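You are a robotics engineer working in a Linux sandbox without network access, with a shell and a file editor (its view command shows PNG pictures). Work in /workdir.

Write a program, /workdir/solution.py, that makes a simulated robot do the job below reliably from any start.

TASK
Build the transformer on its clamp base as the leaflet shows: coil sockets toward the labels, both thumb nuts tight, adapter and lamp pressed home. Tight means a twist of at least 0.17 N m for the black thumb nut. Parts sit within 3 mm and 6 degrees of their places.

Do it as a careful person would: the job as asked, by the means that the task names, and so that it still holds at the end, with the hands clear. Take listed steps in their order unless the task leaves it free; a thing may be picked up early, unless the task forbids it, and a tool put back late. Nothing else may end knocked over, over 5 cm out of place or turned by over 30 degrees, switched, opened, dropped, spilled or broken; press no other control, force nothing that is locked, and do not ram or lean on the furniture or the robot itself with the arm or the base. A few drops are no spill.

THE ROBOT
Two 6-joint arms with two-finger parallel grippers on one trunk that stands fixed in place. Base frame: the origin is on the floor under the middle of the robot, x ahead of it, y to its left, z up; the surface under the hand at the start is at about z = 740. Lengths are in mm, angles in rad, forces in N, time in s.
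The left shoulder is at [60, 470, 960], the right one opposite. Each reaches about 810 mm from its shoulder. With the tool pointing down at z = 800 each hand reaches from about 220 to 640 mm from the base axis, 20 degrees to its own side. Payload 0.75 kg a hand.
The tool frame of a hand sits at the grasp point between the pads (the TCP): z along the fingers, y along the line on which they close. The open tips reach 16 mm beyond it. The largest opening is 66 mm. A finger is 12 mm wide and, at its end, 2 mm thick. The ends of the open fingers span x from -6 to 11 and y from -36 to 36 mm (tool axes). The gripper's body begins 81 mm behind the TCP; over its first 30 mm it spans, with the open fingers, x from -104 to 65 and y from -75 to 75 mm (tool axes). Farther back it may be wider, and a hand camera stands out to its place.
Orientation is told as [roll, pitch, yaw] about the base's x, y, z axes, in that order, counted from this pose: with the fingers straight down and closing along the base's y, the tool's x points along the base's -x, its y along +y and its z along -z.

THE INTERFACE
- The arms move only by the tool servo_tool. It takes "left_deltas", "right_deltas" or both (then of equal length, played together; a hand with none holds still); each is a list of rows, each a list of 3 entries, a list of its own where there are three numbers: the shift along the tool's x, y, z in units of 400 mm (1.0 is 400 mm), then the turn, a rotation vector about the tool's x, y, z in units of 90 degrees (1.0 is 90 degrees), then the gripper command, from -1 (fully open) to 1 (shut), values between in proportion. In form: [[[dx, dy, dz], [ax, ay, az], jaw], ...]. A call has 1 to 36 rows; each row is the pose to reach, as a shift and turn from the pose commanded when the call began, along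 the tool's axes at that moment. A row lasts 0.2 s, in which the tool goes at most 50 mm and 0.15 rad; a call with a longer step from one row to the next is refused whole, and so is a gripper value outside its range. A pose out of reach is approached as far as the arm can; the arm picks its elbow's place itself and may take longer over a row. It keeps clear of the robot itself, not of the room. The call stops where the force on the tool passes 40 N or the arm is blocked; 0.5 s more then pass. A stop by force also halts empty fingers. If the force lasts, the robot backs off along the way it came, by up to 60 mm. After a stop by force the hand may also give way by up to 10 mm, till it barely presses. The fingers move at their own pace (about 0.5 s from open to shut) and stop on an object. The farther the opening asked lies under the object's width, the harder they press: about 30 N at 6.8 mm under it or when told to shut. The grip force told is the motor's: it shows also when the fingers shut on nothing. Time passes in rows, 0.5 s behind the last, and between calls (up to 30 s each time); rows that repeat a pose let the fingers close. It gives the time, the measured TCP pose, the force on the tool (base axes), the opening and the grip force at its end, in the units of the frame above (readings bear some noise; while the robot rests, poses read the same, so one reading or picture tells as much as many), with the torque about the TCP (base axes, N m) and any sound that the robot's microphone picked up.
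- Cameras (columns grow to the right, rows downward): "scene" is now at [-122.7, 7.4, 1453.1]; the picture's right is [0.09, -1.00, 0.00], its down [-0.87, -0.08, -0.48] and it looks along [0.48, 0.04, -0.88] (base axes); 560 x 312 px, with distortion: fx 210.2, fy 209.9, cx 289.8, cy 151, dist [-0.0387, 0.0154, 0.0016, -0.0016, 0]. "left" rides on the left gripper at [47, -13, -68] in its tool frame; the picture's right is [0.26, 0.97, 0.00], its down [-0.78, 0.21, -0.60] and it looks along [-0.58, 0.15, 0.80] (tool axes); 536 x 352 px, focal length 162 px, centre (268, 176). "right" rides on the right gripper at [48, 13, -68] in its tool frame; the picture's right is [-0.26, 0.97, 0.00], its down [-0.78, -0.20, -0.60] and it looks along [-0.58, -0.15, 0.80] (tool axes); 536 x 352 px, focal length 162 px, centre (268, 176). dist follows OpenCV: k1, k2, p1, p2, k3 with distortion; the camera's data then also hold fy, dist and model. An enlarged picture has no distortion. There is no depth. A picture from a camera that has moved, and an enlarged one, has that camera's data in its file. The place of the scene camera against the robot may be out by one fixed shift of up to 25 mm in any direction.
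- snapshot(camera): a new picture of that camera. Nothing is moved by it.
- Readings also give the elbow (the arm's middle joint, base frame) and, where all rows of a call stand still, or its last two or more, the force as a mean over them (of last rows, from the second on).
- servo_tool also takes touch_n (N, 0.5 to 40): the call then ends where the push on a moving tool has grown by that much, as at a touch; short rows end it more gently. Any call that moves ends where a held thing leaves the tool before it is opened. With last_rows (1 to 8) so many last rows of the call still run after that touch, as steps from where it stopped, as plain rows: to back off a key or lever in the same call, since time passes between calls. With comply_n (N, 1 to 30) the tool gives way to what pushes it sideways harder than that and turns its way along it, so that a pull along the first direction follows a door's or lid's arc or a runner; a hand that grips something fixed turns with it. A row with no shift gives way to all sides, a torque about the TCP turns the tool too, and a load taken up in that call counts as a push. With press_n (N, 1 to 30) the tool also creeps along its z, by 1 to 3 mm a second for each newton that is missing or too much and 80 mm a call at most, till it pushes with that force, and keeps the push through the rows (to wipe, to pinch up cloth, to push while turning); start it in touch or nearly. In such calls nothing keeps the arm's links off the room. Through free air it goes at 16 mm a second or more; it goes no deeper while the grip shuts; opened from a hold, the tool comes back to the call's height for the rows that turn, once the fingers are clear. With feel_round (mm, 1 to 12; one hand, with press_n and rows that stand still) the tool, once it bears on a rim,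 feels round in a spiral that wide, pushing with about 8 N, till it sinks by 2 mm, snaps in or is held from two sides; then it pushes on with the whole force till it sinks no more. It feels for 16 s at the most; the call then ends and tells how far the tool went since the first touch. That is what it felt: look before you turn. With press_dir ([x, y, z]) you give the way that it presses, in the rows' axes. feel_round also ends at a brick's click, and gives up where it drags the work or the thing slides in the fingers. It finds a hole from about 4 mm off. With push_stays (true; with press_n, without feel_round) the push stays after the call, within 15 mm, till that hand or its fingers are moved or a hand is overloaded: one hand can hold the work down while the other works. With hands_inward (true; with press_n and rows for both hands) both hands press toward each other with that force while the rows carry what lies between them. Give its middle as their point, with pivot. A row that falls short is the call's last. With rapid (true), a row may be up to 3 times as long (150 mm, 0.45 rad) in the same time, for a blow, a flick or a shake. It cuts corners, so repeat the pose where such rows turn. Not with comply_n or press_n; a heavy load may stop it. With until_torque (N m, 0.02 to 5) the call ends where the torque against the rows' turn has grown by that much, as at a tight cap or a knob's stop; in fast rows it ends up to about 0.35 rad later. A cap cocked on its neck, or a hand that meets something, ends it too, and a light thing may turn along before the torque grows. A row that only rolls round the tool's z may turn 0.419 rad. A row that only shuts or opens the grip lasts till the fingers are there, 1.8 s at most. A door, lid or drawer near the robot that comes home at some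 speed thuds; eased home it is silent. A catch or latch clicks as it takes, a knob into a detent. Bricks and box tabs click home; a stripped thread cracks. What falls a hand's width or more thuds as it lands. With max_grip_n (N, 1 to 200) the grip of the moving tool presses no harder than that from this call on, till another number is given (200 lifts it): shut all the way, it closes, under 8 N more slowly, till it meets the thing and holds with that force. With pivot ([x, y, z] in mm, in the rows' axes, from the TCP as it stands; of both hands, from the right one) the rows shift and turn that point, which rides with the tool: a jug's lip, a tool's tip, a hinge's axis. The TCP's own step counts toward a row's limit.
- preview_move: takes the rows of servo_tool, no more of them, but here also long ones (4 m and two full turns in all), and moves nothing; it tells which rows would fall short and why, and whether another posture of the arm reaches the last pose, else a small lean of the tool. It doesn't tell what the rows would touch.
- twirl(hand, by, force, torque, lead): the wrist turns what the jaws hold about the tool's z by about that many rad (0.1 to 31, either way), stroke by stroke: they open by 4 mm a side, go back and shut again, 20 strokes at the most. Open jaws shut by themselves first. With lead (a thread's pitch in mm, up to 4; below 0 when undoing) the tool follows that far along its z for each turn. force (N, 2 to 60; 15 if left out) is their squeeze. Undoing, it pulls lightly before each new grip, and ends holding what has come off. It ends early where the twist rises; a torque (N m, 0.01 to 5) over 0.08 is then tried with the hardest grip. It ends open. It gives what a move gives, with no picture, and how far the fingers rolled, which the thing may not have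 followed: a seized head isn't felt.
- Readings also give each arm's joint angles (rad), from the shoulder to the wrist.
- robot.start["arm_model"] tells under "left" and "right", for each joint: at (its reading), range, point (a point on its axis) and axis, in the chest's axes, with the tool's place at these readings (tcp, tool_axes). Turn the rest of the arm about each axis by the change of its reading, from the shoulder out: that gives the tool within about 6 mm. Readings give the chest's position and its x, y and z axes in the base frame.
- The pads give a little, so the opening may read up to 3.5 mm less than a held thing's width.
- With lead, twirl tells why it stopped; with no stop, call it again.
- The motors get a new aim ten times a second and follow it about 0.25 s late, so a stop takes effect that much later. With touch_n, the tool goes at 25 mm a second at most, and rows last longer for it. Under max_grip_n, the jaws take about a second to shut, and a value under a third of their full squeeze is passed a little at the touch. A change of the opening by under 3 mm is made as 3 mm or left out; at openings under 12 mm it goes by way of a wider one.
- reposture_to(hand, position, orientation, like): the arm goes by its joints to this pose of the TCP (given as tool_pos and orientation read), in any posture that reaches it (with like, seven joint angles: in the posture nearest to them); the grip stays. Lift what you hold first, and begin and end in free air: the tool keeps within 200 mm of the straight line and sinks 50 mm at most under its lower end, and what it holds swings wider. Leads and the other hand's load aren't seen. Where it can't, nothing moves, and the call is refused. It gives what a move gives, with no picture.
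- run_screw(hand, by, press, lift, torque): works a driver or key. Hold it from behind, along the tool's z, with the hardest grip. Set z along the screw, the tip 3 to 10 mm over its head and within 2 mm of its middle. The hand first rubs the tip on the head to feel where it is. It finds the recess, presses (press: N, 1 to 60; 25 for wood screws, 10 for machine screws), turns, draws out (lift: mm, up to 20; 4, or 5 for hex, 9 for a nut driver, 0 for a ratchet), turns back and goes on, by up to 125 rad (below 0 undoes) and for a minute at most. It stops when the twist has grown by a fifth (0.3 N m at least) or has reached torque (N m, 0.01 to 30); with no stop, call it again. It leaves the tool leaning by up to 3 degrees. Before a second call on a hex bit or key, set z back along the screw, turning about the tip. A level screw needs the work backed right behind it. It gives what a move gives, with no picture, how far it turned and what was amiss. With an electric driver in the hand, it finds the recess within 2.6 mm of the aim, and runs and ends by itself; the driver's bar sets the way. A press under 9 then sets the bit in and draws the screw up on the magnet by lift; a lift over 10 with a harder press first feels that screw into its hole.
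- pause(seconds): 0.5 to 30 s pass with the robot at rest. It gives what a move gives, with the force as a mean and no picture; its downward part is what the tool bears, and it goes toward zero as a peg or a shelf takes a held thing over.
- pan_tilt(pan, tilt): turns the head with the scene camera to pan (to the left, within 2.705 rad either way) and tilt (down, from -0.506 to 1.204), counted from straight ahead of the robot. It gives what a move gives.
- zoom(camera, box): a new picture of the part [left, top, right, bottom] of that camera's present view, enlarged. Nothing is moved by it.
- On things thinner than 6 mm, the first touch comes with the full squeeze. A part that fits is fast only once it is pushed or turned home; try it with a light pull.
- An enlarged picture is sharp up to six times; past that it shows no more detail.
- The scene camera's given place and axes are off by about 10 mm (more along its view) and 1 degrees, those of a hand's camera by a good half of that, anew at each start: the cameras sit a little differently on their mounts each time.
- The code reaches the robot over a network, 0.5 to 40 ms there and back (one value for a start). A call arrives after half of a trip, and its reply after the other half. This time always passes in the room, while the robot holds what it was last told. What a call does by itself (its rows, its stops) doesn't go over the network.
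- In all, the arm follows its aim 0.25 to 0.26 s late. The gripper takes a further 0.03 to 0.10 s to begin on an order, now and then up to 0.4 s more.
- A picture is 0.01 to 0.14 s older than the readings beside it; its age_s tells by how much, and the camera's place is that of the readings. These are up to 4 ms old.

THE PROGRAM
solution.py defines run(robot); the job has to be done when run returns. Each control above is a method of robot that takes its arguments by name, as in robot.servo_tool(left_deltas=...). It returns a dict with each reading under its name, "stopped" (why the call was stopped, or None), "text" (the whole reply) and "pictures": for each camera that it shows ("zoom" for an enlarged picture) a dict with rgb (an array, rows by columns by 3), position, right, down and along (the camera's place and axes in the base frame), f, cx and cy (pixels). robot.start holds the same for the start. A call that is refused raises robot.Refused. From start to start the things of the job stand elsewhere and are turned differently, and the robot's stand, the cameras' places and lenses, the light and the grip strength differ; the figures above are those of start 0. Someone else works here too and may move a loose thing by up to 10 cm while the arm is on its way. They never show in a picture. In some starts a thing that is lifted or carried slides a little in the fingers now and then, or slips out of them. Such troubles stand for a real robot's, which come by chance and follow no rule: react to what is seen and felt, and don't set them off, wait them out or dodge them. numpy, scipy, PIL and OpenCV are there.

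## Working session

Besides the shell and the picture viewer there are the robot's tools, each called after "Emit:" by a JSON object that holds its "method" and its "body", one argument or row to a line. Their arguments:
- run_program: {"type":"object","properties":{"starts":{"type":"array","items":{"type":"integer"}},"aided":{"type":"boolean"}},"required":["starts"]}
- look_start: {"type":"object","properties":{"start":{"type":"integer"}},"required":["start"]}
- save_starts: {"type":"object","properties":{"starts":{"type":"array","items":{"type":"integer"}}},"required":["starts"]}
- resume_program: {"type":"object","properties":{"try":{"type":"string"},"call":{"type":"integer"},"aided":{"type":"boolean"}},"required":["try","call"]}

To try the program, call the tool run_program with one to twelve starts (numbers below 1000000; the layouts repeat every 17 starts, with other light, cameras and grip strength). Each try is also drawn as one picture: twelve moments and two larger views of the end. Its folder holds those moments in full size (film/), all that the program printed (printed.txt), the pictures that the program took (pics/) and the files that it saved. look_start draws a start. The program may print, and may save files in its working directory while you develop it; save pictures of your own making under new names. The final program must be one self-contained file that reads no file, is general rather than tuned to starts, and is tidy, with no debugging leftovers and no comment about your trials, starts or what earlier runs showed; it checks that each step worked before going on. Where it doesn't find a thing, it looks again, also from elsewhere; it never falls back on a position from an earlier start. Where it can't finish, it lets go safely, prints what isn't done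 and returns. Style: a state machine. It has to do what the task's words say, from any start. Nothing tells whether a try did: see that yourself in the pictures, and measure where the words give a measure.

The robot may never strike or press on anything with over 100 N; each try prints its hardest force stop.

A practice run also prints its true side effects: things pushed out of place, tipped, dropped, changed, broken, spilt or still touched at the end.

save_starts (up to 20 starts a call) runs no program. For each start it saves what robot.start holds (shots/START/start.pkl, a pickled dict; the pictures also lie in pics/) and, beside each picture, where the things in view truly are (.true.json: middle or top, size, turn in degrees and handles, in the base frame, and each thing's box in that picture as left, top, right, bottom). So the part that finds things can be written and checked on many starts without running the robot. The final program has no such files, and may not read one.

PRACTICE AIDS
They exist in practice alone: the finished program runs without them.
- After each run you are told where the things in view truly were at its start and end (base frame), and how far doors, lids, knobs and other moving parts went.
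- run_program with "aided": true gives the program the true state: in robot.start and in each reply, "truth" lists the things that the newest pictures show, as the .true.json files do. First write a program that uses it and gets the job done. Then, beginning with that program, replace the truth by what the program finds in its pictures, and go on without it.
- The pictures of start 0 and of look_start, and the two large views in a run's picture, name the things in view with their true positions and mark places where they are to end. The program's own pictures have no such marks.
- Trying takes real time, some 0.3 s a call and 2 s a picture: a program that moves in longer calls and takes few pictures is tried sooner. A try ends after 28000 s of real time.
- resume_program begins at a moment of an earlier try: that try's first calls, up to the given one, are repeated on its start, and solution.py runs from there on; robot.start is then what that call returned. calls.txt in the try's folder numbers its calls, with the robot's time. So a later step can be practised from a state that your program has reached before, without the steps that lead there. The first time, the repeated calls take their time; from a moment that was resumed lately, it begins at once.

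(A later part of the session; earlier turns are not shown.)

```bash
cd /workdir; cat src/f_plan.py
```

```text
# ---------------------------------------------------------------------------
# Free space, as a map of heights
# ---------------------------------------------------------------------------

class Ground:
    """The height of the table and the things on it, for each square mm."""

    CORNER, SIZE = np.array([100, -620]), np.array([800, 1280])
    ROBOT_PLATFORM = 178, 843.0  # up to this x, so high, with the margin that the servo keeps
    NEIGHBOURS = 525, 830.0  # from this y on, so high

    def __init__(self, things):
        self.heights = np.full(self.SIZE, TABLE_TOP, np.float32)
        self.heights[:self.ROBOT_PLATFORM[0] - self.CORNER[0]] = self.ROBOT_PLATFORM[1]
        self.heights[:, self.NEIGHBOURS[0] - self.CORNER[1]:] = self.NEIGHBOURS[1]
        for thing in things:
            for solid in thing.shape.solids:
                self._raise(solid, shifted(thing.place, 25 * UP * (thing.kind is LEAFLET)))  # a wider berth for the leaflet

    def _raise(self, solid, T):
        corners = self.cell(apply(T, solid.corners))
        (x0, y0), (x1, y1) = corners.min(0), corners.max(0) + 1
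        x, y = np.arange(x0, x1)[:, None] + self.CORNER[0], np.arange(y0, y1) + self.CORNER[1]
        top, bottom = np.inf, -np.inf
        for a, b, c, d in solid.planes @ inv(T):
            level = -(a * x + b * y + d) / (max(c, 1e-6) if c >= 0 else min(c, -1e-6))
            top, bottom = (np.minimum(top, level), bottom) if c >= 0 else (top, np.maximum(bottom, level))
        patch = self.heights[x0:x1, y0:y1]
        np.maximum(patch, np.where(top > bottom, top, 0), out=patch)

    def cell(self, points):
        return np.clip((points[..., :2] - self.CORNER + 0.5).astype(np.int32), 0, self.SIZE - 1)

    def under(self, points):
        cell = self.cell(points)
        return self.heights[cell[..., 0], cell[..., 1]]

    def settle(self, kind, T, ceiling=np.inf):
        """Where a thing let go at T comes to rest on what is not above ceiling, and whether it lies flat there."""
        for tipped in range(3):
            points, centre = apply(T, kind.skin), apply(T, kind.balance)
            floor = np.minimum(self.under(points), ceiling)
            if np.ptp(floor) < 0.5 and not tipped:
                return shifted(T, UP * (floor - points[:, 2]).max()), True
            levers = np.c_[np.ones(len(points)), (points - centre)[:, :2]]
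            lift, a, b = linprog([1, 0, 0], -levers, points[:, 2] - floor, bounds=[(None, None)] + [(-0.15, 0.15)] * 2).x
            T = pose(centre + lift * UP, turn((b, -a, 0))) @ pose(-centre) @ T
        return T, False


class Space(Ground):
    """The ground grown by several margins, to test points for the room they have."""

    ROOMS = np.array([1, 3, 6, 9, 12, 18, 36, 48, 60, 72])

    def __init__(self, things):
        super().__init__(things)
        grown, layers = self.heights, []
        cross, square = (cv2.getStructuringElement(shape, (3, 3)) for shape in (cv2.MORPH_CROSS, cv2.MORPH_RECT))
        for room in range(1, self.ROOMS[-1] + 1):
            grown = cv2.dilate(grown, square) + 1 if room % 3 == 1 else np.maximum(cv2.dilate(grown, cross), grown + 1)
            if room in self.ROOMS:
                layers.append((grown * 16).astype(np.int16))
        self.layers = np.stack(layers).ravel()

    def grown(self, points, room, wider=0):
        """The height under points of the ground grown by room; wider goes that many layers further."""
        layer = np.clip(np.searchsorted(self.ROOMS, room) + wider, 0, len(self.ROOMS) - 1)
        cell = self.cell(points)
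        return self.layers[(layer * self.SIZE[0] + cell[..., 0]) * self.SIZE[1] + cell[..., 1]] / np.float32(16)

    def cramped(self, points, room, wider=0):
        return self.grown(points, room, wider) > points[..., 2]


def carried(T, points):
    """The points of a body at each of the poses T."""
    return points.astype(np.float32) @ np.swapaxes(T[:, :3, :3], 1, 2).astype(np.float32) + T[:, None, :3, 3].astype(np.float32)


def body(arm, q, opening):
    """Points on the hand and along the forearm for each of the postures, and the room they need."""
    T, elbow, wrist, _ = chain(q)
    skin, room = hand_skin(arm.side, 2 * round(opening / 2 + 0.3))
    hand = carried(arm.root.place @ T, np.vstack([skin, [(0, 0, -150), (0, 0, -175)]]))
    forearm = apply(arm.root.place, wrist[:, None] + np.linspace(0, 1, 8)[:, None] * (elbow - wrist)[:, None])
    return np.concatenate([hand, forearm.astype(np.float32)], 1), np.r_[room, 36, 36, np.full(8, 48)]


def posture_costs(space, arm, T, weight, opening, lift, lenient=False):
    """What it costs to stand at each tool pose and to rise from it by lift; infinite if that cannot be."""
    q, above, leeway = arm.posture_for(T), arm.posture_for(pose(lift * UP) @ T), 0.08 * lenient
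    cost = np.maximum(strain(q, leeway), strain(above, leeway)) + np.where(np.abs(q - above).max(1) < 0.7 + leeway, 0, np.inf)
    overload = np.maximum(burden(q, weight) - arm.strength + 0.5, 0)
    cost += 0.7 * overload + np.where(overload > 0.5, np.where(q[:, 1] > 1.1 + leeway, np.inf, 3 * ramp(q[:, 1], 0.9, 1.1)), 0)
    for grudge in arm.grudges:
        cost += np.exp(-(((T - grudge) * (2, 2, 2, 0.02)) ** 2).sum((1, 2)))
    possible = np.flatnonzero(np.isfinite(cost))
    for batch in np.array_split(possible, len(possible) // 1000 + 1):
        points, room = body(arm, q[batch], opening)
        hit = space.cramped(points[:, room > lenient], room[room > lenient], -lenient).any(1)
        cost[batch[hit]] = np.inf
        points = points[~hit]
        cost[batch[~hit]] += 0.1 * np.sqrt(space.cramped(points, room, 1).sum(1)) + 0.04 * np.sqrt(space.cramped(points, room, 2).sum(1))
    return cost


# ---------------------------------------------------------------------------
# Paths through free space
# ---------------------------------------------------------------------------

def raised(q, height, way=UP):
    """The posture with the hand higher up, drawn in toward the shoulder where it must be."""
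    T = shifted(forward(q), height * way)
    wrist = T[:3, 3] - HAND_LENGTH * T[:3, 2]
    limit = np.sqrt(max(max(585, norm(chain(q)[2])) ** 2 - wrist[2] ** 2, 1))
    T[:2, 3] -= unit(wrist[:2]) * max(norm(wrist[:2]) - limit, 0)
    return np.clip(inverse(T), np.minimum(LOWEST, q), np.maximum(HIGHEST, q))


def folding(arm, q, shoulder, random, daring):
    """Waypoints from q that fold the hand in under the arm, so that the shoulder can rise to an angle."""
    swung = q + random.normal(0, 0.3 * daring) * np.array([1, 0, 0, 0, 0, 0])
    folded = np.array([swung[0], q[1], 0.5, 0, 2.15, np.clip(q[5] + random.normal(0, daring), -2.8, 2.8)])
    while burden(folded, arm.weight) > arm.strength - 0.2:
        folded[2] += 0.03
    return [swung, folded, folded + max(q[1] - shoulder, 0.3) * np.array([0, -1, 1, 0, 0, 0])]


def plan_path(space, arm, goal):
    """Waypoints from the arm's posture to goal that keep the hand and its load clear."""
    start = arm.posture
    load = apply(arm.load.local, arm.load.kind.skin) if arm.load else np.zeros((0, 3))
    if start[1] - goal[1] < 0.07:
        goal = arm.within_strength(start, goal)

    def crowding(a, b):
        """For postures from a to b: whether the arm is cramped, and whether it is near anything."""
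        q = np.linspace(a, b, int(norm((b - a) * (600, 600, 450, 230, 230, 120)) / 6) + 2)
        points, room = body(arm, q, arm.opening)
        points = np.concatenate([points, carried(arm.root.place @ forward(q), load)], 1)
        room = np.r_[room, np.ones(len(load))]
        return space.cramped(points, room, -1).any(1), space.cramped(points, np.maximum(room + 6, 12)).any(1)

    def too_heavy(a, b):
        return (a[1] - b[1]) * arm.overloaded(np.linspace(a, b, 12)).mean() > 0.01

    def clear(way):
        return not any(too_heavy(a, b) or crowding(a, b)[1].any() for a, b in zip(way, way[1:]))

    def exits(q, leaving):
        """Lists of waypoints that lead from q into the open."""
        found = [] if crowding(q, q)[1][0] else [[q]]
        way = [q]
        for height in (25, 55, 95, 145, 205):
            above = raised(q, height)
            if leaving:
                above = arm.within_strength(q, above)
            elif arm.overloaded(q):
                above = above if above[1] < q[1] else with_shoulder_at(q[1], above)
            way = way + [above]
            hit, near = crowding(way[-2], way[-1])
            if hit[2:].any():
                break
            if not near[-1]:
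                straight = not crowding(q, way[-1])[0][2:].any() and height < 60
                found.append([q, way[-1]] if straight else [q, way[1], way[-1]] if len(way) < 5 else [q, way[2], way[-1]])
        return found

    def length(way):
        return sum(norm((b - a) * (500, 500, 300, 200, 200, 120)) + 40 for a, b in zip(way, way[1:]))

    if length([start, goal]) < 130 and not too_heavy(start, goal) and not crowding(start, goal)[0].any():
        return [goal]
    pairs = sorted(itertools.product(exits(start, True), exits(goal, False)), key=lambda p: length(p[0] + p[1][::-1]))
    for out, into in pairs:
        if clear([out[-1], into[-1]]):
            return out[1:] + into[::-1]
    random = np.random.default_rng(0)
    for attempt in range(400 if pairs else 0):
        out, into = pairs[random.integers(len(pairs))]
        a, b, daring = out[-1], into[-1], 0.5 + attempt / 130
        if arm.overloaded(a) and (attempt % 2 or b[1] < a[1]):
            vias = folding(arm, a, b[1], random, daring)
        else:
            detour = random.normal((0, -0.3, 0.15, 0, 0, 0), (0.2, 0.25, 0.25, 0.4, 0.4, 0.5)) * daring
            vias = [np.clip((a + b) / 2 + detour, LOWEST + 0.1, HIGHEST - 0.1)]
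        if clear([a, *vias, b]):
            return out[1:] + vias + into[::-1]
    raise Setback(f"no free path for the {arm.side} arm")


# ---------------------------------------------------------------------------
# Choosing a grasp, and where to set a part down if one grasp cannot do it all
# ---------------------------------------------------------------------------

GRASP_PLAY, RELEASE_PLAY = 10.0, 6.0


def hand_fits(kind, tool, opening, up):
    """Whether the hand can come down to the pose tool, in a part's frame, without meeting the part."""
    skin, room = hand_skin("left", opening)
    rise = unit(up - (up @ tool[:3, 1]) * tool[:3, 1])
    points = np.vstack([apply(tool, skin) + height * rise for height in (0, 15, 35)])
    near = np.linalg.norm(points - kind.shape.middle, axis=1) < kind.shape.radius + 6
    return (kind.shape.gap(points[near]) > np.tile(np.where(room > 3, 5, -0.1), 3)[near]).all()


def insecurity(kind, tools, points, up):
    """A cost for grasps that lean, close up and down, or let the part's weight turn it between the pads."""
    axis = tools[:, :3, 1]
    twist = (np.cross(kind.balance - points, up) * axis).sum(1) * kind.weight
    return 0.7 * (1 + tools[:, :3, 2] @ up) + 4 * (axis @ up) ** 2 + (twist / 70) ** 2


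class Grasps:
    """All the proper ways to hold a kind of part: tool poses in the part's frame."""

    def __init__(self, kind):
        rows = []
        for point, axis, width, cost in kind.grips:
            first = unit(np.cross(axis, UP if abs(axis[2]) < 0.5 else X_AXIS))
            for angle, side, depth in itertools.product(np.arange(48) * 7.5 * DEG, SIDES, (6.5, 3.0)):
                z, y = turn(angle * axis) @ first, side * axis
                R = np.c_[np.cross(y, z), y, z]
                rows.append((pose(point + R @ (depth * UP - FINGERTIP), R), point, width, cost + (6.5 - depth) / 7))
        self.kind, self._usable = kind, {}
        self.tool, self.point, self.width, self.cost = map(np.array, zip(*rows))

    def usable(self, up):
        """The grasps that can be taken from above while the part's direction up is up, and their costs."""
        key = tuple(np.round(up, 2) + 0.0)
        if key not in self._usable:
            index = np.flatnonzero((np.abs(self.tool[:, :3, 1] @ up) < 0.5) & (self.tool[:, :3, 2] @ up < -0.2))
            index = np.array([i for i in index if hand_fits(self.kind, self.tool[i], self.width[i], up)], int)
            self._usable[key] = index, self.cost[index] + insecurity(self.kind, self.tool[index], self.point[index], up)
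        return self._usable[key]

    def transfer(self, arm, i, rest=None):
        return Transfer(arm, self.tool[i], self.point[i], self.tool[i, :3, 1], self.width[i], self.width[i],
                        self.width[i] + GRASP_PLAY, to_seat=rest is None, rest=rest)


grasps_of = functools.lru_cache(Grasps)


def hold_costs(space, arms, kind, places, play, lift, wanted=None):
    """Costs, for each place, of each pair of an arm and a grasp."""
    grasps = grasps_of(kind)
    usable = [grasps.usable(T[2, :3]) for T in places]
    at = np.concatenate([np.full(len(index), k) for k, (index, _) in enumerate(usable)])
    index, own = (np.concatenate(column) for column in zip(*usable))
    costs = np.full((len(places), len(arms), len(grasps.tool)), np.inf, np.float32)
    for (a, arm), width in itertools.product(enumerate(arms), set(grasps.width)):
        some = (grasps.width[index] == width) & (True if wanted is None else wanted[a, index])
        T = np.asarray(places)[at[some]] @ grasps.tool[index[some]]
        costs[at[some], a, index[some]] = own[some] + posture_costs(space, arm, T, kind.weight, width + play, lift)
    return costs


def nearest_twin(kind, R, to):
    """The turn R or one that looks the same, whichever tips the part least from the turn to."""
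    return max((R @ twin for twin in kind.twins), key=lambda other: other[2] @ to[2] + 0.01 * np.trace(other.T @ to))


def tipping(kind, R, rests):
    """The least turn, along the part's own axes, that tips it from the turn R into one of the rests."""
    up = max((rest[2] @ twin for rest in rests for twin in kind.twins), key=lambda up: up @ R[2])
    return unit(np.cross(up, R[2])) * np.arccos(np.clip(up @ R[2], -1, 1))


def resting_places(space, kind, turns):
    """Poses in which the part can be set down on free patches of the board."""
    free = (np.abs(space.heights - BOARD_TOP) < 0.3).astype(np.uint8)
    room = cv2.distanceTransform(free, cv2.DIST_L2, 3)[::5, ::5]
    cells = np.stack(np.indices(room.shape), -1) * 5 + space.CORNER
    farthest = np.max([np.linalg.norm(cells - shoulder[:2], axis=2) for shoulder in SHOULDERS.values()], 0)
    merit = np.where(room > 12, np.minimum(room, 45) - farthest / 6, -np.inf)
    places = []
    for _ in range(14):
        if not np.isfinite(merit.max()):
            break
        spot = cells[np.unravel_index(merit.argmax(), merit.shape)]
        merit[np.linalg.norm(cells - spot, axis=2) < 22 + len(places) / len(turns) / 3] = -np.inf
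        for R, yaw in itertools.product(turns, np.arange(18) * 20 * DEG):
            R = rot_z(yaw) @ R
            T = pose(np.r_[spot - (R @ kind.shape.middle)[:2], BOARD_TOP - (kind.skin @ R[2]).min()], R)
            skin = apply(T, kind.skin)
            if space.under(skin).min() > BOARD_TOP - 1 and not space.cramped(skin * (1, 1, 0) + (BOARD_TOP + 7) * UP, 6).any():
                places.append(T)
    return places


@dataclasses.dataclass
class Transfer:
    """One pick and place: who takes the part how, and whether to its seat or to a resting place.

    The fingers close on the part's point along its axis. It is width wide if they meet it squarely,
    and span wide as they come; they come with the opening."""

    arm: Arm
    grasp: np.ndarray
    point: np.ndarray
    axis: np.ndarray
    width: float
    span: float
    opening: float
    to_seat: bool = False
    rest: np.ndarray = None


def cheapest(costs):
    return np.unravel_index(costs.argmin(), costs.shape)


@functools.lru_cache
def surface(kind):
    ends = zip(kind.shape.corners.min(0), kind.shape.corners.max(0))
    grid = np.stack(np.meshgrid(*(np.linspace(a, b, int((b - a) / 2) + 1) for a, b in ends)), -1).reshape(-1, 3)
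    return grid[np.abs(kind.shape.gap(grid) + 0.7) < 1.2]


def pinched(kind, tool, width):
    """From where to where along the tool's y a part lies between the fingers, if both get a hold on it."""
    x, y, z = (apply(inv(tool), surface(kind)) - FINGERTIP).T
    between = (z < 0) & (np.abs(x) < 5 - 0.36 * z) & (np.abs(y) < 0.7 * width + 4)
    y, z = y[between], z[between]
    if len(y) and np.ptp(y) > width - 2 and max(z[y < y.min() + 2].min(), z[y > y.max() - 2].min()) < -4:
        return y.min(), y.max()
    return np.nan, np.nan


def plan_removal(space, arms, part, count=50000):
    """A transfer that only takes the part elsewhere, if need be by a skew or shallow grasp."""
    kind, up, random = part.kind, part.place[2, :3], np.random.default_rng(0)
    grips = [*kind.grips, *kind.poor_grips]
    picks = random.choice([i for i, grip in enumerate(grips) if abs(grip[1] @ up) < 0.85], count)
    point, axis, width, cost = (np.array(column, float)[picks] for column in zip(*grips))
    axis, depth = axis * random.choice(SIDES, (count, 1)), random.uniform(-2, 7, count)
    y = unit(axis + random.normal(size=(count, 3)) * random.choice((0, 0.2, 0.3, 0.4), (count, 1)))
    x = unit(np.cross(y, random.normal(-up, 0.8, (count, 3))))
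    z, skew = np.cross(x, y), np.arccos(np.minimum((y * axis).sum(1), 1))
    tools = np.tile(np.eye(4), (count, 1, 1))
    tools[:, :3] = np.stack([x, y, z, point - FINGERTIP[0] * x + (depth - FINGERTIP[2])[:, None] * z], -1)
    cost += (1 + cost) * ((skew / (20 * DEG)) ** 2 + (7 - depth) / 7) + insecurity(kind, tools, point, up)
    proper, options = np.flatnonzero((skew < 36 * DEG) & (z @ up < -0.3)), []
    for arm, nominal in itertools.product(arms, set(width)):
        index = proper[width[proper] == nominal]
        index = index[np.isfinite(strain(arm.posture_for(part.place @ tools[index])))][:3000]
        rough = cost[index] + posture_costs(space, arm, part.place @ tools[index], kind.weight, nominal + RELEASE_PLAY, 40)
        index = index[np.argsort(rough)[:min(np.isfinite(rough).sum(), 300)]]
        low, high = np.reshape([pinched(kind, tools[i], nominal) for i in index], (-1, 2)).T
        centred, span = tools[index], np.maximum(high - low, nominal)
        centred[:, :3, 3] += y[index] * (low + high)[:, None] / 2
        openings = 2 * np.ceil((span + RELEASE_PLAY) / 2)
        for opening in set(openings[openings <= FULL_OPENING]):
            some = np.flatnonzero(openings == opening)
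            totals = cost[index[some]] + (3 * (span[some] / nominal - 1)) ** 2
            totals += posture_costs(space, arm, part.place @ centred[some], kind.weight, opening, 40)
            options += [(total, Transfer(arm, centred[k], point[i], axis[i], nominal, span[k], opening))
                        for total, k, i in zip(totals, some, index[some]) if np.isfinite(total)]
    options.sort(key=lambda option: option[0])
    return next((option for _, option in options if hand_fits(kind, option.grasp, option.opening, up)), None)


def plan_transfer(space, arms, step):
    """The first transfer of the cheapest chain that brings the step's part to its seat."""
    kind, now, regrasp = step.part.kind, step.part.place, 2.5
    grasps = grasps_of(kind)
    taking = hold_costs(space, arms, kind, [now], GRASP_PLAY, 40)[0]
    if np.isinf(taking.min()):
        return None
    goals = [step.goal @ pose(rotation=twin) for twin in kind.twins]
    ending = hold_costs(space, arms, kind, goals, RELEASE_PLAY, step.depth + 14)
    to_go = (ending + np.array([step.awkwardness(goal @ grasps.tool) for goal in goals])[:, None]).min(0)
    a, g = cheapest(taking + to_go)
    best = taking[a, g] + to_go[a, g]
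    direct = grasps.transfer(arms[a], g) if np.isfinite(best) else None
    if best <= taking.min() + to_go.min() + regrasp:
        return direct

    turns = [nearest_twin(kind, R, now[:3, :3]) for R in kind.rests]
    nearest = max(range(len(turns)), key=lambda k: turns[k][2] @ now[2, :3])
    for chosen, wanted in (([turns[k] for k in {0, nearest}], np.isfinite(taking) | np.isfinite(to_go)), (turns, None)):
        places = resting_places(space, kind, chosen)
        if not places:
            continue
        holding = hold_costs(space, arms, kind, places, GRASP_PLAY, 40, wanted)
        onward = to_go
        for _ in range(1 if wanted is not None else 3):
            from_place = (holding + onward).min((1, 2)) + regrasp
            setting_down = holding + from_place[:, None, None]
            onward = np.minimum(to_go, setting_down.min(0))
        total = taking + setting_down
        p, a, g = cheapest(total)
        if total[p, a, g] < best:
            return grasps.transfer(arms[a], g, places[p])
        if direct:
            break
    return direct


def turning_pose(arm, nut):
    """The hand around a nut, as upright as the arm's reach allows, with the last joint in the middle of its range."""
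    centre = nut.place[:3, 3]
    out = unit((centre - arm.root.place[:3, 3]) * (1, 1, 0))
    leans, y = np.arange(0, 30, 0.25) * DEG, np.cross(UP, out)
    axes = np.outer(np.sin(leans), out) - np.outer(np.cos(leans), UP)
    poses = np.array([pose(centre - 15.4 * z, np.c_[np.cross(y, z), y, z]) for z in axes])
    return poses[np.argmin((leans / (15 * DEG)) ** 2 + 4 * ramp(arm.posture_for(poses)[:, 2], 0.85, 0.3) ** 2)]
```

```bash
cd /workdir; cat src/i_bench.py src/j_job.py
```

```text
# ---------------------------------------------------------------------------
# The bench: arms, cameras and things as the robot believes them to be
# ---------------------------------------------------------------------------

def sliding(part, shift, angle):
    """The covariance of a held part that slides (mm) and turns (degrees) between the pads."""
    across = adjoint(inv(part.local) @ pose(FINGERTIP - 5 * UP))
    return across @ spread((shift, shift / 6, shift), (angle / 4, angle, angle / 6)) @ across.T


class Bench:
    WORK_AREA = np.array([(x, y, z) for x, z in ((190, 740), (740, 900)) for y in (-450, 490)])

    def __init__(self, robot):
        self.robot, self.belief = robot, Belief()
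        self.arms = [Arm(robot, side, self.belief) for side in SHOULDERS]
        self.eyes = {arm: Camera(robot, arm.side, arm.camera) for arm in self.arms}
        self.head = Camera(robot, "scene", Node(self.belief, None, np.eye(4), spread(1, 1)))
        self.things = [Thing(self.belief, name, kind) for name, kind in (
            ("board", BOARD), ("leaflet", LEAFLET), ("base", BASE), ("red coil", RED_COIL), ("blue coil", BLUE_COIL),
            ("bar", BAR), ("core", CORE), ("yoke", YOKE), ("lamp", LAMP), ("adapter", ADAPTER),
            ("thumb nut", NUT), ("thumb nut", NUT))]
        self.board, self.leaflet, self.base, _, _, self.bar = self.things[:6]
        for thing in self.things:
            thing.haunts += [(self.board, T, spread((2, 2, 0.3), (0.5, 0.5, 2))) for T in STORAGE.get(thing.kind, ())]
        self.decoys = []  # (kind, point) of finds that a closer look did not bear out

    def others(self, *skipped):
        """The known things that are not in a hand."""
        held = [arm.load for arm in self.arms]
        return [thing for thing in self.things if thing.known and thing not in skipped and thing not in held]

    # Moving

    def go(self, arm, T):
        """Takes the tool to T along a free path."""
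        arm.travel(plan_path(Space(self.others()), arm, arm.posture_for(T)))

    def rise(self, arm, least=35.0):
        """Lifts the hand: an empty one along its pads, a loaded one straight up until its load comes clear."""
        across = arm.place[:3, 1]
        way = unit(UP - across[2] * across)
        if arm.load:
            skin, way = apply(arm.load.place, arm.load.kind.skin), UP
            least = max(least, (Space(self.others()).grown(skin, 3) - skin[:, 2]).max() + 10)
        heights = np.linspace(0, least, int(least / 8) + 2)[1:]
        arm.follow([raised(arm.posture, height, way) for height in heights], dwell=1)

    def park(self, arm):
        T = pose((300, SHOULDERS[arm.side][1], 1080), TOOL_DOWN)
        if norm(arm.place[:3, 3] - T[:3, 3]) > 50:
            self.go(arm, T)

    def make_room_for(self, arm):
        for other in self.arms:
            if other is not arm:
                self.park(other)

    def view_from(self, arm, point, distance, yaw, leans=(0, 15, 30, 45), ahead=0.3):
        """Brings the hand's camera to look at a point, from the robot's side or by yaw degrees from its own.

        leans: tilts of the hand to try.  ahead: how far beyond the fingertips the point is to be seen.
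        Returns whether the arm can do that."""
        space = Space(self.others())
        for farther, lean in itertools.product((1, 1.25, 1.6), leans):
            R = rot_z(-yaw * DEG * np.sign(SHOULDERS[arm.side][1])) @ rot_y(-lean * DEG) @ TOOL_DOWN
            q = arm.posture_for(pose(point - R @ apply(arm.camera.local, farther * distance * unit(UP - ahead * Y_AXIS)), R))
            points, room = body(arm, q[None], FULL_OPENING)
            if strain(q) < 0.8 and not space.cramped(points, np.maximum(room + 6, 18)).any():
                self.make_room_for(arm)
                arm.travel(plan_path(space, arm, q))
                if arm.jaw < FULL_OPENING:
                    arm.set_jaw(FULL_OPENING)
                return True
        return False

    # Seeing

    def blockers(self, camera, skipped):
        """What may hide the node skipped from a camera."""
        found = [(thing.shape, thing.place, 0.7) for thing in self.things
                 if thing.known and thing.root.known and thing not in (skipped, self.board)]
        for arm in self.arms:
            own = camera is self.eyes[arm]
            if skipped is not arm.tool:
                found.append((fingers(round(arm.opening)), arm.place, 1.2 if own else 4))
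            if not own:
                _, elbow, wrist, _ = chain(arm.posture)
                found.append((HAND_BODY, arm.place, 8))
                for a, b in ((np.zeros(3), elbow), (elbow, wrist)):
                    axes = Rotation.align_vectors([b - a], [UP])[0].as_matrix()
                    found.append((LIMB, arm.root.place @ pose(a, axes), 12))
        back = inv(camera.node.place)
        return [(shape, back @ T, margin) for shape, T, margin in found]

    def fit(self, camera, view, node, shape=None, least=0.3):
        """Corrects the belief if the view shows a thing about where it is expected.

        Returns the share of its edges that were found: 0 if that is under least, None if it is hidden."""
        T, _, covariance = self.belief.link(camera.node, node)
        covariance, blockers = covariance + self.fit_error(T), self.blockers(camera, node)
        fit = Fit(view, shape or node.shape, T, covariance, blockers)
        if any(node is arm.load and camera is self.eyes[arm] for arm in self.arms):
            slid = Fit(view, node.shape, T, covariance + sliding(node, 3, 4), blockers, seed=1)
            if slid.support > fit.support + 0.04:
                fit = slid
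        if fit.support < 0.5 and fit.in_plain_view and not shape:
            wider = Fit(view, node.shape, T, 3 * covariance + spread(4, 2), blockers, seed=1)
            if wider.support > max(fit.support + 0.15, 0.55) and wider.in_plain_view:
                fit = wider
        surprise = fit.change @ np.linalg.solve(covariance, fit.change)
        say_fit(self, camera, view, node, fit, surprise)  #dev
        if fit.count < 15 or fit.support < np.interp(surprise, (30, 100), (least, 0.5)):
            return 0 if fit.in_plain_view else None
        if surprise > 30:
            if fit.count < 120 and fit.visible < 0.6:
                return None
            self.blame(camera, node, fit.change)
        self.take_in(camera, node, fit)
        return fit.support

    @staticmethod
    def fit_error(T):
        """The error that remains in the fit of a thing at T in a camera's frame, most of it in depth."""
        sight = inv(T)[:3, 3]
        return spread(0.15 + 0.0003 * norm(sight), 0.25) + np.pad(0.005 ** 2 * np.outer(sight, sight), (0, 3))

    def take_in(self, camera, node, fit):
        self.belief.correct(self.belief.link(camera.node, node)[1], fit.information, fit.pull, self.fit_error(fit.T))

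    def blame(self, camera, node, change):
        """Makes room in the belief for an unforeseen change: the thing has moved, or a hand is not where it seems."""
        hands = [arm.tool for arm in self.arms if (camera is self.eyes[arm]) != (node is arm.load)]
        for culprit in [node] + (hands if not isinstance(node.parent, Thing) else []):
            local = adjoint(inv(culprit.place) @ node.place) @ change
            if culprit in (self.board, self.leaflet, self.base):
                local[2:5] = 0
            culprit.doubt(np.outer(local, local))

    def measure(self, camera, things, framed=None, least=0.3):
        """Fits the things in one picture that holds them all, or those framed."""
        view = camera.look_at(np.vstack([apply(thing.place, thing.shape.corners) for thing in framed or things]))
        return [self.fit(camera, view, thing, least=least) for thing in things]

    def measure_assembly(self, camera, framed, held=()):
        """Fits the base, all that is built on it and what is held over it, in one picture."""
        self.base.doubt(spread((0.3, 0.3, 0), (0, 0, 0.15)))
        things = [thing for thing in self.others() if thing.root is self.base]
        things = [*held, *sorted(things, key=lambda thing: thing is not self.base)]
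        return dict(zip(things, self.measure(camera, things, framed)))

    def lay_on_ground(self, thing):
        """Takes in that a loose thing lies flat if it seems to lie nearly so, and never within the table."""
        if thing.parent:
            return
        kind, middle = thing.kind, pose(thing.shape.middle)
        tip = tipping(kind, thing.place[:3, :3], kind.rests)
        level = thing.place @ middle @ pose(rotation=turn(tip)) @ inv(middle)
        T, flat = Ground(self.others(thing)).settle(kind, level, thing.middle[2])
        if flat and norm(tip) < 5 * DEG and abs(T[2, 3] - level[2, 3]) < 3.5:
            thing.tie(T, spread((1000, 1000, 0.3), (0.3, 0.3, 1000), T))
        skin = apply(thing.place, kind.skin)
        sunk = (Ground([self.board]).under(skin) - skin[:, 2]).max()
        if 0 < sunk < 3:
            thing.local = shifted(thing.local, sunk * UP)

    def locate(self, camera, view, thing, favourites=()):
        """Searches a whole view for a thing, at last also on top of the others; returns whether it is there."""
        thing.known = False
        ground = Ground([other for other in self.others(self.leaflet) if other.root.known])
        for on_things, enough in ((False, 0.62), (True, 0.8))[:2 if self.base.known and thing.kind.grips else 1]:
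            search = Search(view, camera.node.place, thing.kind, ground, self.blockers(camera, thing), on_things)
            rating, T, covariance, fit = search.best(
                self.belief.link(self.board if self.board.known else None, camera.node)[2],
                [*favourites, *((node.place @ T, covariance) for node, T, covariance in thing.haunts if node.known)],
                [point for kind, point in self.decoys if kind is thing.kind],
                [(other.shape, inv(thing.place) @ other.place) for other in self.others() if other.root is thing])
            say('   locate', camera.name, thing.name, on_things, round(rating, 2), T is not None and pq(T), fit and round(fit.support, 2))  #dev
            if rating > enough:
                thing.known, thing.seen_closely = True, camera is not self.head
                thing.put(None, T, covariance + spread((60, 60, 0), (0, 0, 20), T))
                self.take_in(camera, thing, fit)
                self.fit(camera, view, thing)
                break
        return thing.known

    def locate_near(self, arm, thing, point, reach, favourites=()):
        """Searches for a thing around a point through a hand's camera."""
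        camera = self.eyes[arm]
        area = point + reach * np.array([(x, y, z) for x in SIDES for y in SIDES for z in (-0.1, 0.3)])
        return self.locate(camera, camera.panorama(area, 2.5 * norm(point - arm.camera.place[:3, 3])), thing, favourites)

    def aim_head(self, pan, tilt):
        self.robot.pan_tilt(pan=pan, tilt=tilt)
        told = View(self.robot.snapshot(camera="scene")["pictures"]["scene"]).told
        self.head.node.put(None, told, spread(15, 1.2))

    def survey(self):
        """Checks the loose things in the head camera's view, and searches it for those that are missing."""
        view = self.head.panorama(self.WORK_AREA, 1150)
        for thing in self.others():
            if not thing.parent:
                thing.doubt(spread((2, 2, 0), (0, 0, min(2, 100 / thing.shape.radius)), thing.place))
                seen = self.fit(self.head, view, thing)
                thing.known = seen is None or seen > 0.45
        for thing in self.things:
            if not thing.known and self.locate(self.head, view, thing) and thing is self.base:
                self.board.flip(HALF_TURN[int(thing.place[:3, 1] @ self.board.place[:3, 1] < 0)])

    def hunt(self, thing):
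        """Searches for a thing through the hands' cameras, also behind what hides it from the head."""
        behind = self.base.place[:3, 3] + (80, 0, 0) if self.base.known else np.array([500, 0, BOARD_TOP])
        for arm in self.arms:
            side = np.sign(SHOULDERS[arm.side][1])
            for point, yaw in ((behind + (0, 60 * side, 0), 90), ((520, 280 * side, BOARD_TOP), 45),
                               ((330, 280 * side, BOARD_TOP), 90), ((330, 60 * side, BOARD_TOP), 90)):
                if self.view_from(arm, np.array(point), 270, yaw) and self.locate_near(arm, thing, np.array(point), 140):
                    return True
        return False

    def see_fingers(self, arm):
        camera, shape = self.eyes[arm], fingers(round(arm.opening, 1))
        self.fit(camera, camera.look_at(apply(arm.place, shape.point), 12), arm.tool, shape)

    def calibrate(self, arm):
        """Learns where the hand and its camera truly are from views of the fingers, the base and the board."""
        camera, point = self.eyes[arm], self.base.place[:3, 3] + (-20, 30 * np.sign(SHOULDERS[arm.side][1]), 40)
        for distance, yaw in ((340, 35), (290, 90), (280, 0)):
            if self.view_from(arm, point, distance, yaw, ahead=0):
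                wide = camera.enlarge(camera.size / 2, 1)
                camera.balance(wide["rgb"])
                self.see_fingers(arm)
                if self.fit(camera, View(wide, camera.gain), self.base):
                    self.fit(camera, View(wide, camera.gain), self.board)
                    self.measure(camera, [self.base])


# ---------------------------------------------------------------------------
# The leaflet's steps
# ---------------------------------------------------------------------------

class Step:
    """A part, the thing that takes it, and its seat on that thing.

    depth: the height over the seat at which it enters its guide.  stop: the height at which it stands
    until it is fastened.  play: how far it is usually off when seated, and slack: how far it may seem
    to be, in mm and degrees.  layer: it covers lower layers.  lean: how far the hand aims past the stop."""

    def __init__(self, part, holder, seat, depth, play, slack, layer=None, stop=0.0, lean=2.0):
        self.part, self.holder, self.seat = part, holder, pose(seat)
        self.depth, self.play, self.slack, self.layer, self.stop, self.lean = depth, play, slack, layer, stop, lean
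        self.fast, self.done, self.misplaced = False, False, False
        self.tries, self.turned = 0, 0.0

    @property
    def goal(self):
        return self.holder.place @ self.seat

    @property
    def built(self):
        return self.part.known and self.part.parent is self.holder

    def twin(self):
        """Of the turns that leave the part the same, the one that brings it nearest to its seat."""
        return max(self.part.kind.twins, key=lambda R: np.trace(self.goal[:3, :3].T @ self.part.place[:3, :3] @ R))

    def offset(self):
        """How the part is off its seat, along the seat's axes."""
        off = change_between(self.goal, self.part.place @ pose(rotation=self.twin()))
< truncated lines 272-554 >
...is not None and seen[part] < 0.4:
            part.doubt(sliding(part, 6, 15))
            if bench.measure(self.camera, [part])[0] == 0:
                raise Setback("it has slid in the fingers")
        return seen

    def holds_firmly(self):
        """Whether the pads still cover enough of a part that is to be turned or pressed."""
        off = apply(self.part.local, self.transfer.point) - apply(inv(self.transfer.grasp), self.transfer.point)
        return not self.step.stop or (abs(off[0]) < 4.5 and off[2] < 4.5)

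    # Putting down

    def carry(self):
        """Decides where the part can go with the grasp that the hand truly has."""
        arm, part, step, transfer = self.arm, self.part, self.step, self.transfer
        space, grasp = Space(self.bench.others()), inv(part.local)
        if transfer.to_seat and self.mishaps < 2 and self.holds_firmly():
            goals = np.array([step.goal @ pose(rotation=twin) @ grasp for twin in part.kind.twins])
            costs = posture_costs(space, arm, goals, arm.weight, transfer.span + RELEASE_PLAY, step.depth + 14, lenient=True)
            if np.isfinite(costs.min()):
                twin = part.kind.twins[(costs + step.awkwardness(goals)).argmin()]
                part.flip(twin.T)
                transfer.grasp, transfer.point = pose(rotation=twin) @ transfer.grasp, twin @ transfer.point
                return self.align
        now, hand_down = part.place[:3, :3], TOOL_DOWN @ part.local[:3, :3]
        usual, *unusual = (nearest_twin(part.kind, R, hand_down) for R in part.kind.rests)
        toppling = [rot_x(angle * DEG) for angle in (50, 130, 230, 310) if part.kind is BAR]  # it then falls flat
        planned = [] if transfer.rest is None else [transfer.rest]
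        for places in itertools.chain([planned], (resting_places(space, part.kind, turns) for turns in ([usual], toppling, unusual) if turns)):
            if places:
                costs = posture_costs(space, arm, np.array(places) @ grasp, arm.weight, transfer.span + RELEASE_PLAY, 30, lenient=True)
                if np.isfinite(costs.min()):
                    transfer.to_seat, transfer.rest = False, places[costs.argmin()]
                    return self.set_down
        return self.abandon

    def set_down(self):
        bench, arm, part, rest = self.bench, self.arm, self.part, self.transfer.rest
        bench.go(arm, shifted(rest, 20 * UP) @ inv(part.local))
        self.see_load()
        view = View(self.camera.enlarge(self.camera.size / 2, 1), self.camera.gain)
        for thing in (bench.board, bench.base):
            bench.fit(self.camera, view, thing)
        arm.slide(shifted(rest, 5 * UP) @ inv(part.local), 7, dwell=1)
        arm.slide(shifted(rest, -2 * UP) @ inv(part.local), 3, free=False, dwell=1)
        self.let_go()
        part.put(None, pose(np.r_[part.place[:2, 3], rest[2, 3]], rest[:3, :3]), spread((2, 2, 0.3), (1, 1, 4), rest))
        bench.rise(arm)
        part.known = bench.measure(self.camera, [part])[0] != 0
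        return self.choose

    def abandon(self):
        """Lowers the part onto the freest spot of the board, and lets it settle as it will."""
        bench, arm, part = self.bench, self.arm, self.part
        space, options = Space(bench.others()), []
        hand, room = hand_skin(arm.side, 2 * round(arm.opening / 2))
        points, room = np.vstack([apply(part.local, part.kind.skin), hand]), np.r_[np.full(len(part.kind.skin), 3), room]
        for R in [arm.place[:3, :3]] + [rot_z(yaw) @ rot_y(-0.3) @ TOOL_DOWN @ rot_z(roll) for yaw in SIDES for roll in (0, 1.5, 3)]:
            for x, y in itertools.product(range(260, 560, 30), range(-260, 261, 30)):
                T = pose((x, y, 0), R)
                T[2, 3] = (space.grown(apply(T, points), room) - apply(T, points)[:, 2]).max()
                fall = apply(T @ part.local, part.kind.skin)[:, 2].min() - BOARD_TOP
                options.append((strain(arm.posture_for(T), 0.08) + abs(fall) / 3 + np.hypot(x - 380, y) / 60, T))
        for _, T in sorted(options, key=lambda option: option[0])[:60:5]:
            with contextlib.suppress(Setback):
                bench.go(arm, shifted(T, 15 * UP))
                arm.slide(T, 4, free=False, dwell=1)
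                break
        self.let_go()
        part.known = False
        bench.rise(arm)
        return self.search

    def let_go(self):
        self.arm.set_jaw(self.transfer.span + RELEASE_PLAY)
        self.part.hang_on(None)
        self.arm.load = None

    # Fitting a part into its seat

    def tool_at(self, height):
        """The tool's pose that holds the part so high over its seat."""
        return self.step.goal @ pose(height * UP + self.aside) @ inv(self.part.local)

    def watch(self):
        """Measures the held part against its seat; returns how it is off."""
        bench, step = self.bench, self.step
        near = self.see_load(step.holder)
        far = bench.measure_assembly(bench.head, [self.part, step.holder], [self.part])
        if not any(seen[thing] for seen in (near, far) for thing in (bench.base, step.holder)):
            raise Setback("the base is not where it was")
        say('  off seat', dq(step.offset()), 'F', self.arm.reply[self.arm.side + '_ft_force'], truth_off(self))  #dev
        return step.offset()

    def hover(self, *heights, free=False):
        """Holds the part at each of the heights over the mouth of its guide; free tells that it starts untouched."""
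        for k, height in enumerate(heights):
            self.arm.slide(self.tool_at(self.step.depth + height), 4, free=free or k > 0, dwell=1)
            self.watch()

    def align(self):
        """Brings the part right over the mouth of its guide."""
        bench, arm, step = self.bench, self.arm, self.step
        self.aside = np.zeros(3)
        bench.go(arm, self.tool_at(step.depth + 16))
        before = self.part.local
        self.watch()
        slid = change_between(before, self.part.local)
        if norm(slid[:3]) > 5 or norm(slid[3:]) > 6 * DEG:
            return self.carry
        if not any(node is step.holder and np.allclose(T, step.seat) for node, T, _ in self.part.haunts):
            self.part.haunts += [(step.holder, shifted(step.seat, height * UP), spread((2, 2, 3), 4))
                                 for height in {0, step.stop, step.depth}]
        self.hover(9, 5, 2, free=True)
        return self.insert if step.depth else self.land

    def land(self):
        """Sets a part that has no guide down on its seat, again and again until it lands true."""
        for attempt in range(8):
            self.arm.slide(self.tool_at(-1.5), 4, free=False, dwell=1)
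            off = self.watch()
            if norm(off[:2]) < 0.7 + 0.1 * attempt and off[2] < 1.5 and self.step.entered():
                return self.release
            self.aside[:2] = np.clip(self.aside[:2] - 0.4 * off[:2], -1.5, 1.5)
            self.hover(5, 2)
        raise Setback("it does not land true")

    def insert(self):
        arm, step = self.arm, self.step
        if not any(self.feel_into_guide(k) for k in range(len(self.FEELERS))):
            raise Setback("it comes down on the rim")
        arm.slide(self.tool_at(step.stop - step.lean), 4, free=False, dwell=1)
        height = self.watch()[2]
        if not step.entered() or not step.stop and height > max(step.depth / 4, 2):
            raise Setback("it does not go down")
        return self.press if self.part.kind in (ADAPTER, LAMP) else self.release

    def feel_into_guide(self, attempt):
        """Lowers the part gently at or beside the mouth of its guide; returns whether it goes in."""
        arm, step = self.arm, self.step
        if attempt:
            self.aside = self.FEELERS[attempt].copy()
            self.hover(5, 2)
        for sunk in (6,) if step.stop else (6, 9):
            arm.slide(self.tool_at(step.depth - sunk), 2, free=False, dwell=1)
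            if self.watch()[2] > step.depth - sunk + 3.5:
                return False
        return True

    def press(self):
        """Pushes a module down harder and harder until it is heard or seen to snap home."""
        arm, step, height = self.arm, self.step, self.step.stop
        try:
            for push in self.PUSHES:
                if height < self.HOME or not arm.bear_down(push):
                    break
                say('  push', push, arm.reply[arm.side + '_ft_force'], arm.reply.get('heard'), truth_off(self))  #dev
                if "snap" in arm.sounds:
                    break
                height = self.watch()[2]
                if height > step.stop + 2.5:
                    raise Setback("it jams in the sockets")
        except Setback:
            if "snap" not in arm.sounds:
                raise
        step.fast, arm.push = "snap" in arm.sounds or height < self.HOME, np.zeros(3)
        arm.grudges.append(arm.place)
        return self.release

    def release(self):
        bench, arm, step, part = self.bench, self.arm, self.step, self.part
        height = step.offset()[2]
        self.let_go()
        part.hang_on(step.holder)
        part.shift(np.r_[0, 0, -height / 2, 0, 0, 0])
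        part.doubt(spread((0.7, 0.7, abs(height) / 2 + 1), 1))
        bench.rise(arm)
        bench.base.doubt(spread((1, 1, 0), (0, 0, 0.5)))
        seen = bench.measure_assembly(self.camera, [part, step.holder])[part]
        say('  released', dq(step.offset()), truth_off(self))  #dev
        return self.run_down if part.kind is NUT and seen and step.entered() else self.check

    # Screwing a nut

    def centre_on_nut(self, roll):
        """Brings the open fingers around the nut, with the last joint at the angle roll."""
        bench, arm, nut = self.bench, self.arm, self.part
        for _ in range(5):
            nut.doubt(spread((0, 0, 0.5), 0))
            if bench.measure_assembly(self.camera, [bench.base, nut])[nut] == 0:
                raise Setback("it is not on its stud")
            T = turning_pose(arm, nut) @ pose(rotation=rot_z(roll))
            off = change_between(T, arm.place)
            if norm(off[:2]) < 0.9 and abs(off[2]) < 1.2:
                break
            arm.slide(shifted(T, 8 * UP * (off[2] < -15)), 5, dwell=1)

    def grip_nut(self, roll, force):
        """Shuts the fingers on the nut's head; again if that draws them up or down toward the bar."""
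        for _ in range(4):
            self.centre_on_nut(roll)
            self.arm.set_jaw(0, max_grip_n=force)
            drawn = change_between(turning_pose(self.arm, self.part), self.arm.place)[2]
            say('  gripped', round(drawn, 1), self.arm.opening)  #dev
            if 20.5 < self.arm.opening < 26 and abs(drawn) < 3.5:
                return
            self.arm.squeeze(self.NUT_OPENING)
        raise Setback("it is not between the fingers")

    def turn_nut(self, roll):
        """Turns the last joint to the angle roll; returns the twist that the nut then bears."""
        self.step.turned += roll - self.arm.posture[5]
        self.arm.roll(roll)
        if not 12 < self.arm.opening < 26:
            raise Setback("it has slipped from the fingers")
        return self.arm.twist

    def run_down(self):
        """Spins the nut down its stud in long strokes with a light grip, until it is close over the bar."""
        bench, step, nut = self.bench, self.step, self.part
        if step.turned > 2.5 * self.THREAD:
            return self.give_up
        step.fast = False
        step.confirm()
        self.arm = arm = min(bench.arms, key=lambda arm: norm(arm.root.place[:2, 3] - nut.middle[:2]))
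        bench.make_room_for(arm)
        bench.go(arm, shifted(turning_pose(arm, nut) @ pose(rotation=rot_z(-2)), 25 * UP))
        arm.set_jaw(self.NUT_OPENING)
        bench.see_fingers(arm)
        snug = False
        while step.turned < self.THREAD - 5 and not snug:
            self.grip_nut(-2, self.LIGHT_GRIP)
            snug, step.tries = self.turn_nut(2) > self.SNUG, 0
            say('  stroke twist', round(arm.twist, 2), arm.opening, 'h', step.offset()[2].round(1), truth_off(self))  #dev
            arm.squeeze(self.NUT_OPENING)
            arm.roll(-2)
            nut.shift(np.r_[-0.6 * UP, 0, 0, 0])
        return self.tighten

    def tighten(self):
        """Turns the nut on in small steps with the full grip, until it has twice resisted firmly."""
        arm = self.arm
        for _ in range(8):
            arm.roll(-1.3)
            self.grip_nut(-1.3, self.FULL_GRIP)
            twists, angle = [0], -1.3
            while angle < 1.3 and not self.step.fast:
                angle += 0.07 if max(twists[-2:]) > self.SNUG else 0.2
                twists.append(self.turn_nut(angle))
                self.step.fast = sum(twist > self.TIGHT for twist in twists) >= 2
            say('  tighten', np.round(twists[1:], 2), arm.opening, arm.reply.get('heard'), 'h', self.step.offset()[2].round(1), truth_off(self))  #dev
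            arm.squeeze(self.NUT_OPENING)
            if self.step.fast:
                self.bench.rise(arm)
                return self.check
        raise Setback("it does not get tight")

    # Setbacks and the end

    def recover(self):
        """Frees the hand; then tries again with the part that it holds, or takes a fresh look."""
        bench, arm = self.bench, self.arm
        arm.push = np.zeros(3)
        if self.holds_part():
            if self.mishaps == 2:
                arm.grudges.append(arm.place)
            bench.rise(arm, 15)
            arm.take_over()
            if self.mishaps > 5:
                return self.abandon
            if bench.measure(bench.head, [bench.base])[0] == 0:
                bench.locate(bench.head, bench.head.panorama(bench.WORK_AREA, 1150), bench.base)
                bench.base.known = True
            self.see_load()
            return self.carry
        if arm.load:
            arm.load.hang_on(None)
            arm.load.known, arm.load = False, None
        if arm.jaw < arm.opening - 1:
            arm.squeeze(min(arm.opening + GRASP_PLAY, FULL_OPENING))
        if arm.place[2, 3] < BOARD_TOP + 180:
            bench.rise(arm)
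        for arm in bench.arms:
            if not arm.synced:
                arm.take_over()
        return self.search

    def give_up(self):
        if self.holds_part():
            self.bench.rise(self.arm, 15)
            self.abandon()
        return self.finish

    def finish(self):
        for arm in self.bench.arms:
            self.bench.park(arm)
        return self.report

    def report(self):
        undone = [step.part.name for step in self.steps if not step.done]
        print("Not done: " + ", ".join(undone) if undone else "The transformer is built.")


def run(robot):
    job = Job(robot)
    state = job.start
    while state:
        try:
            state = state()
        except (Setback, robot.Refused) as trouble:
            state = job.after_setback(state, trouble)
```

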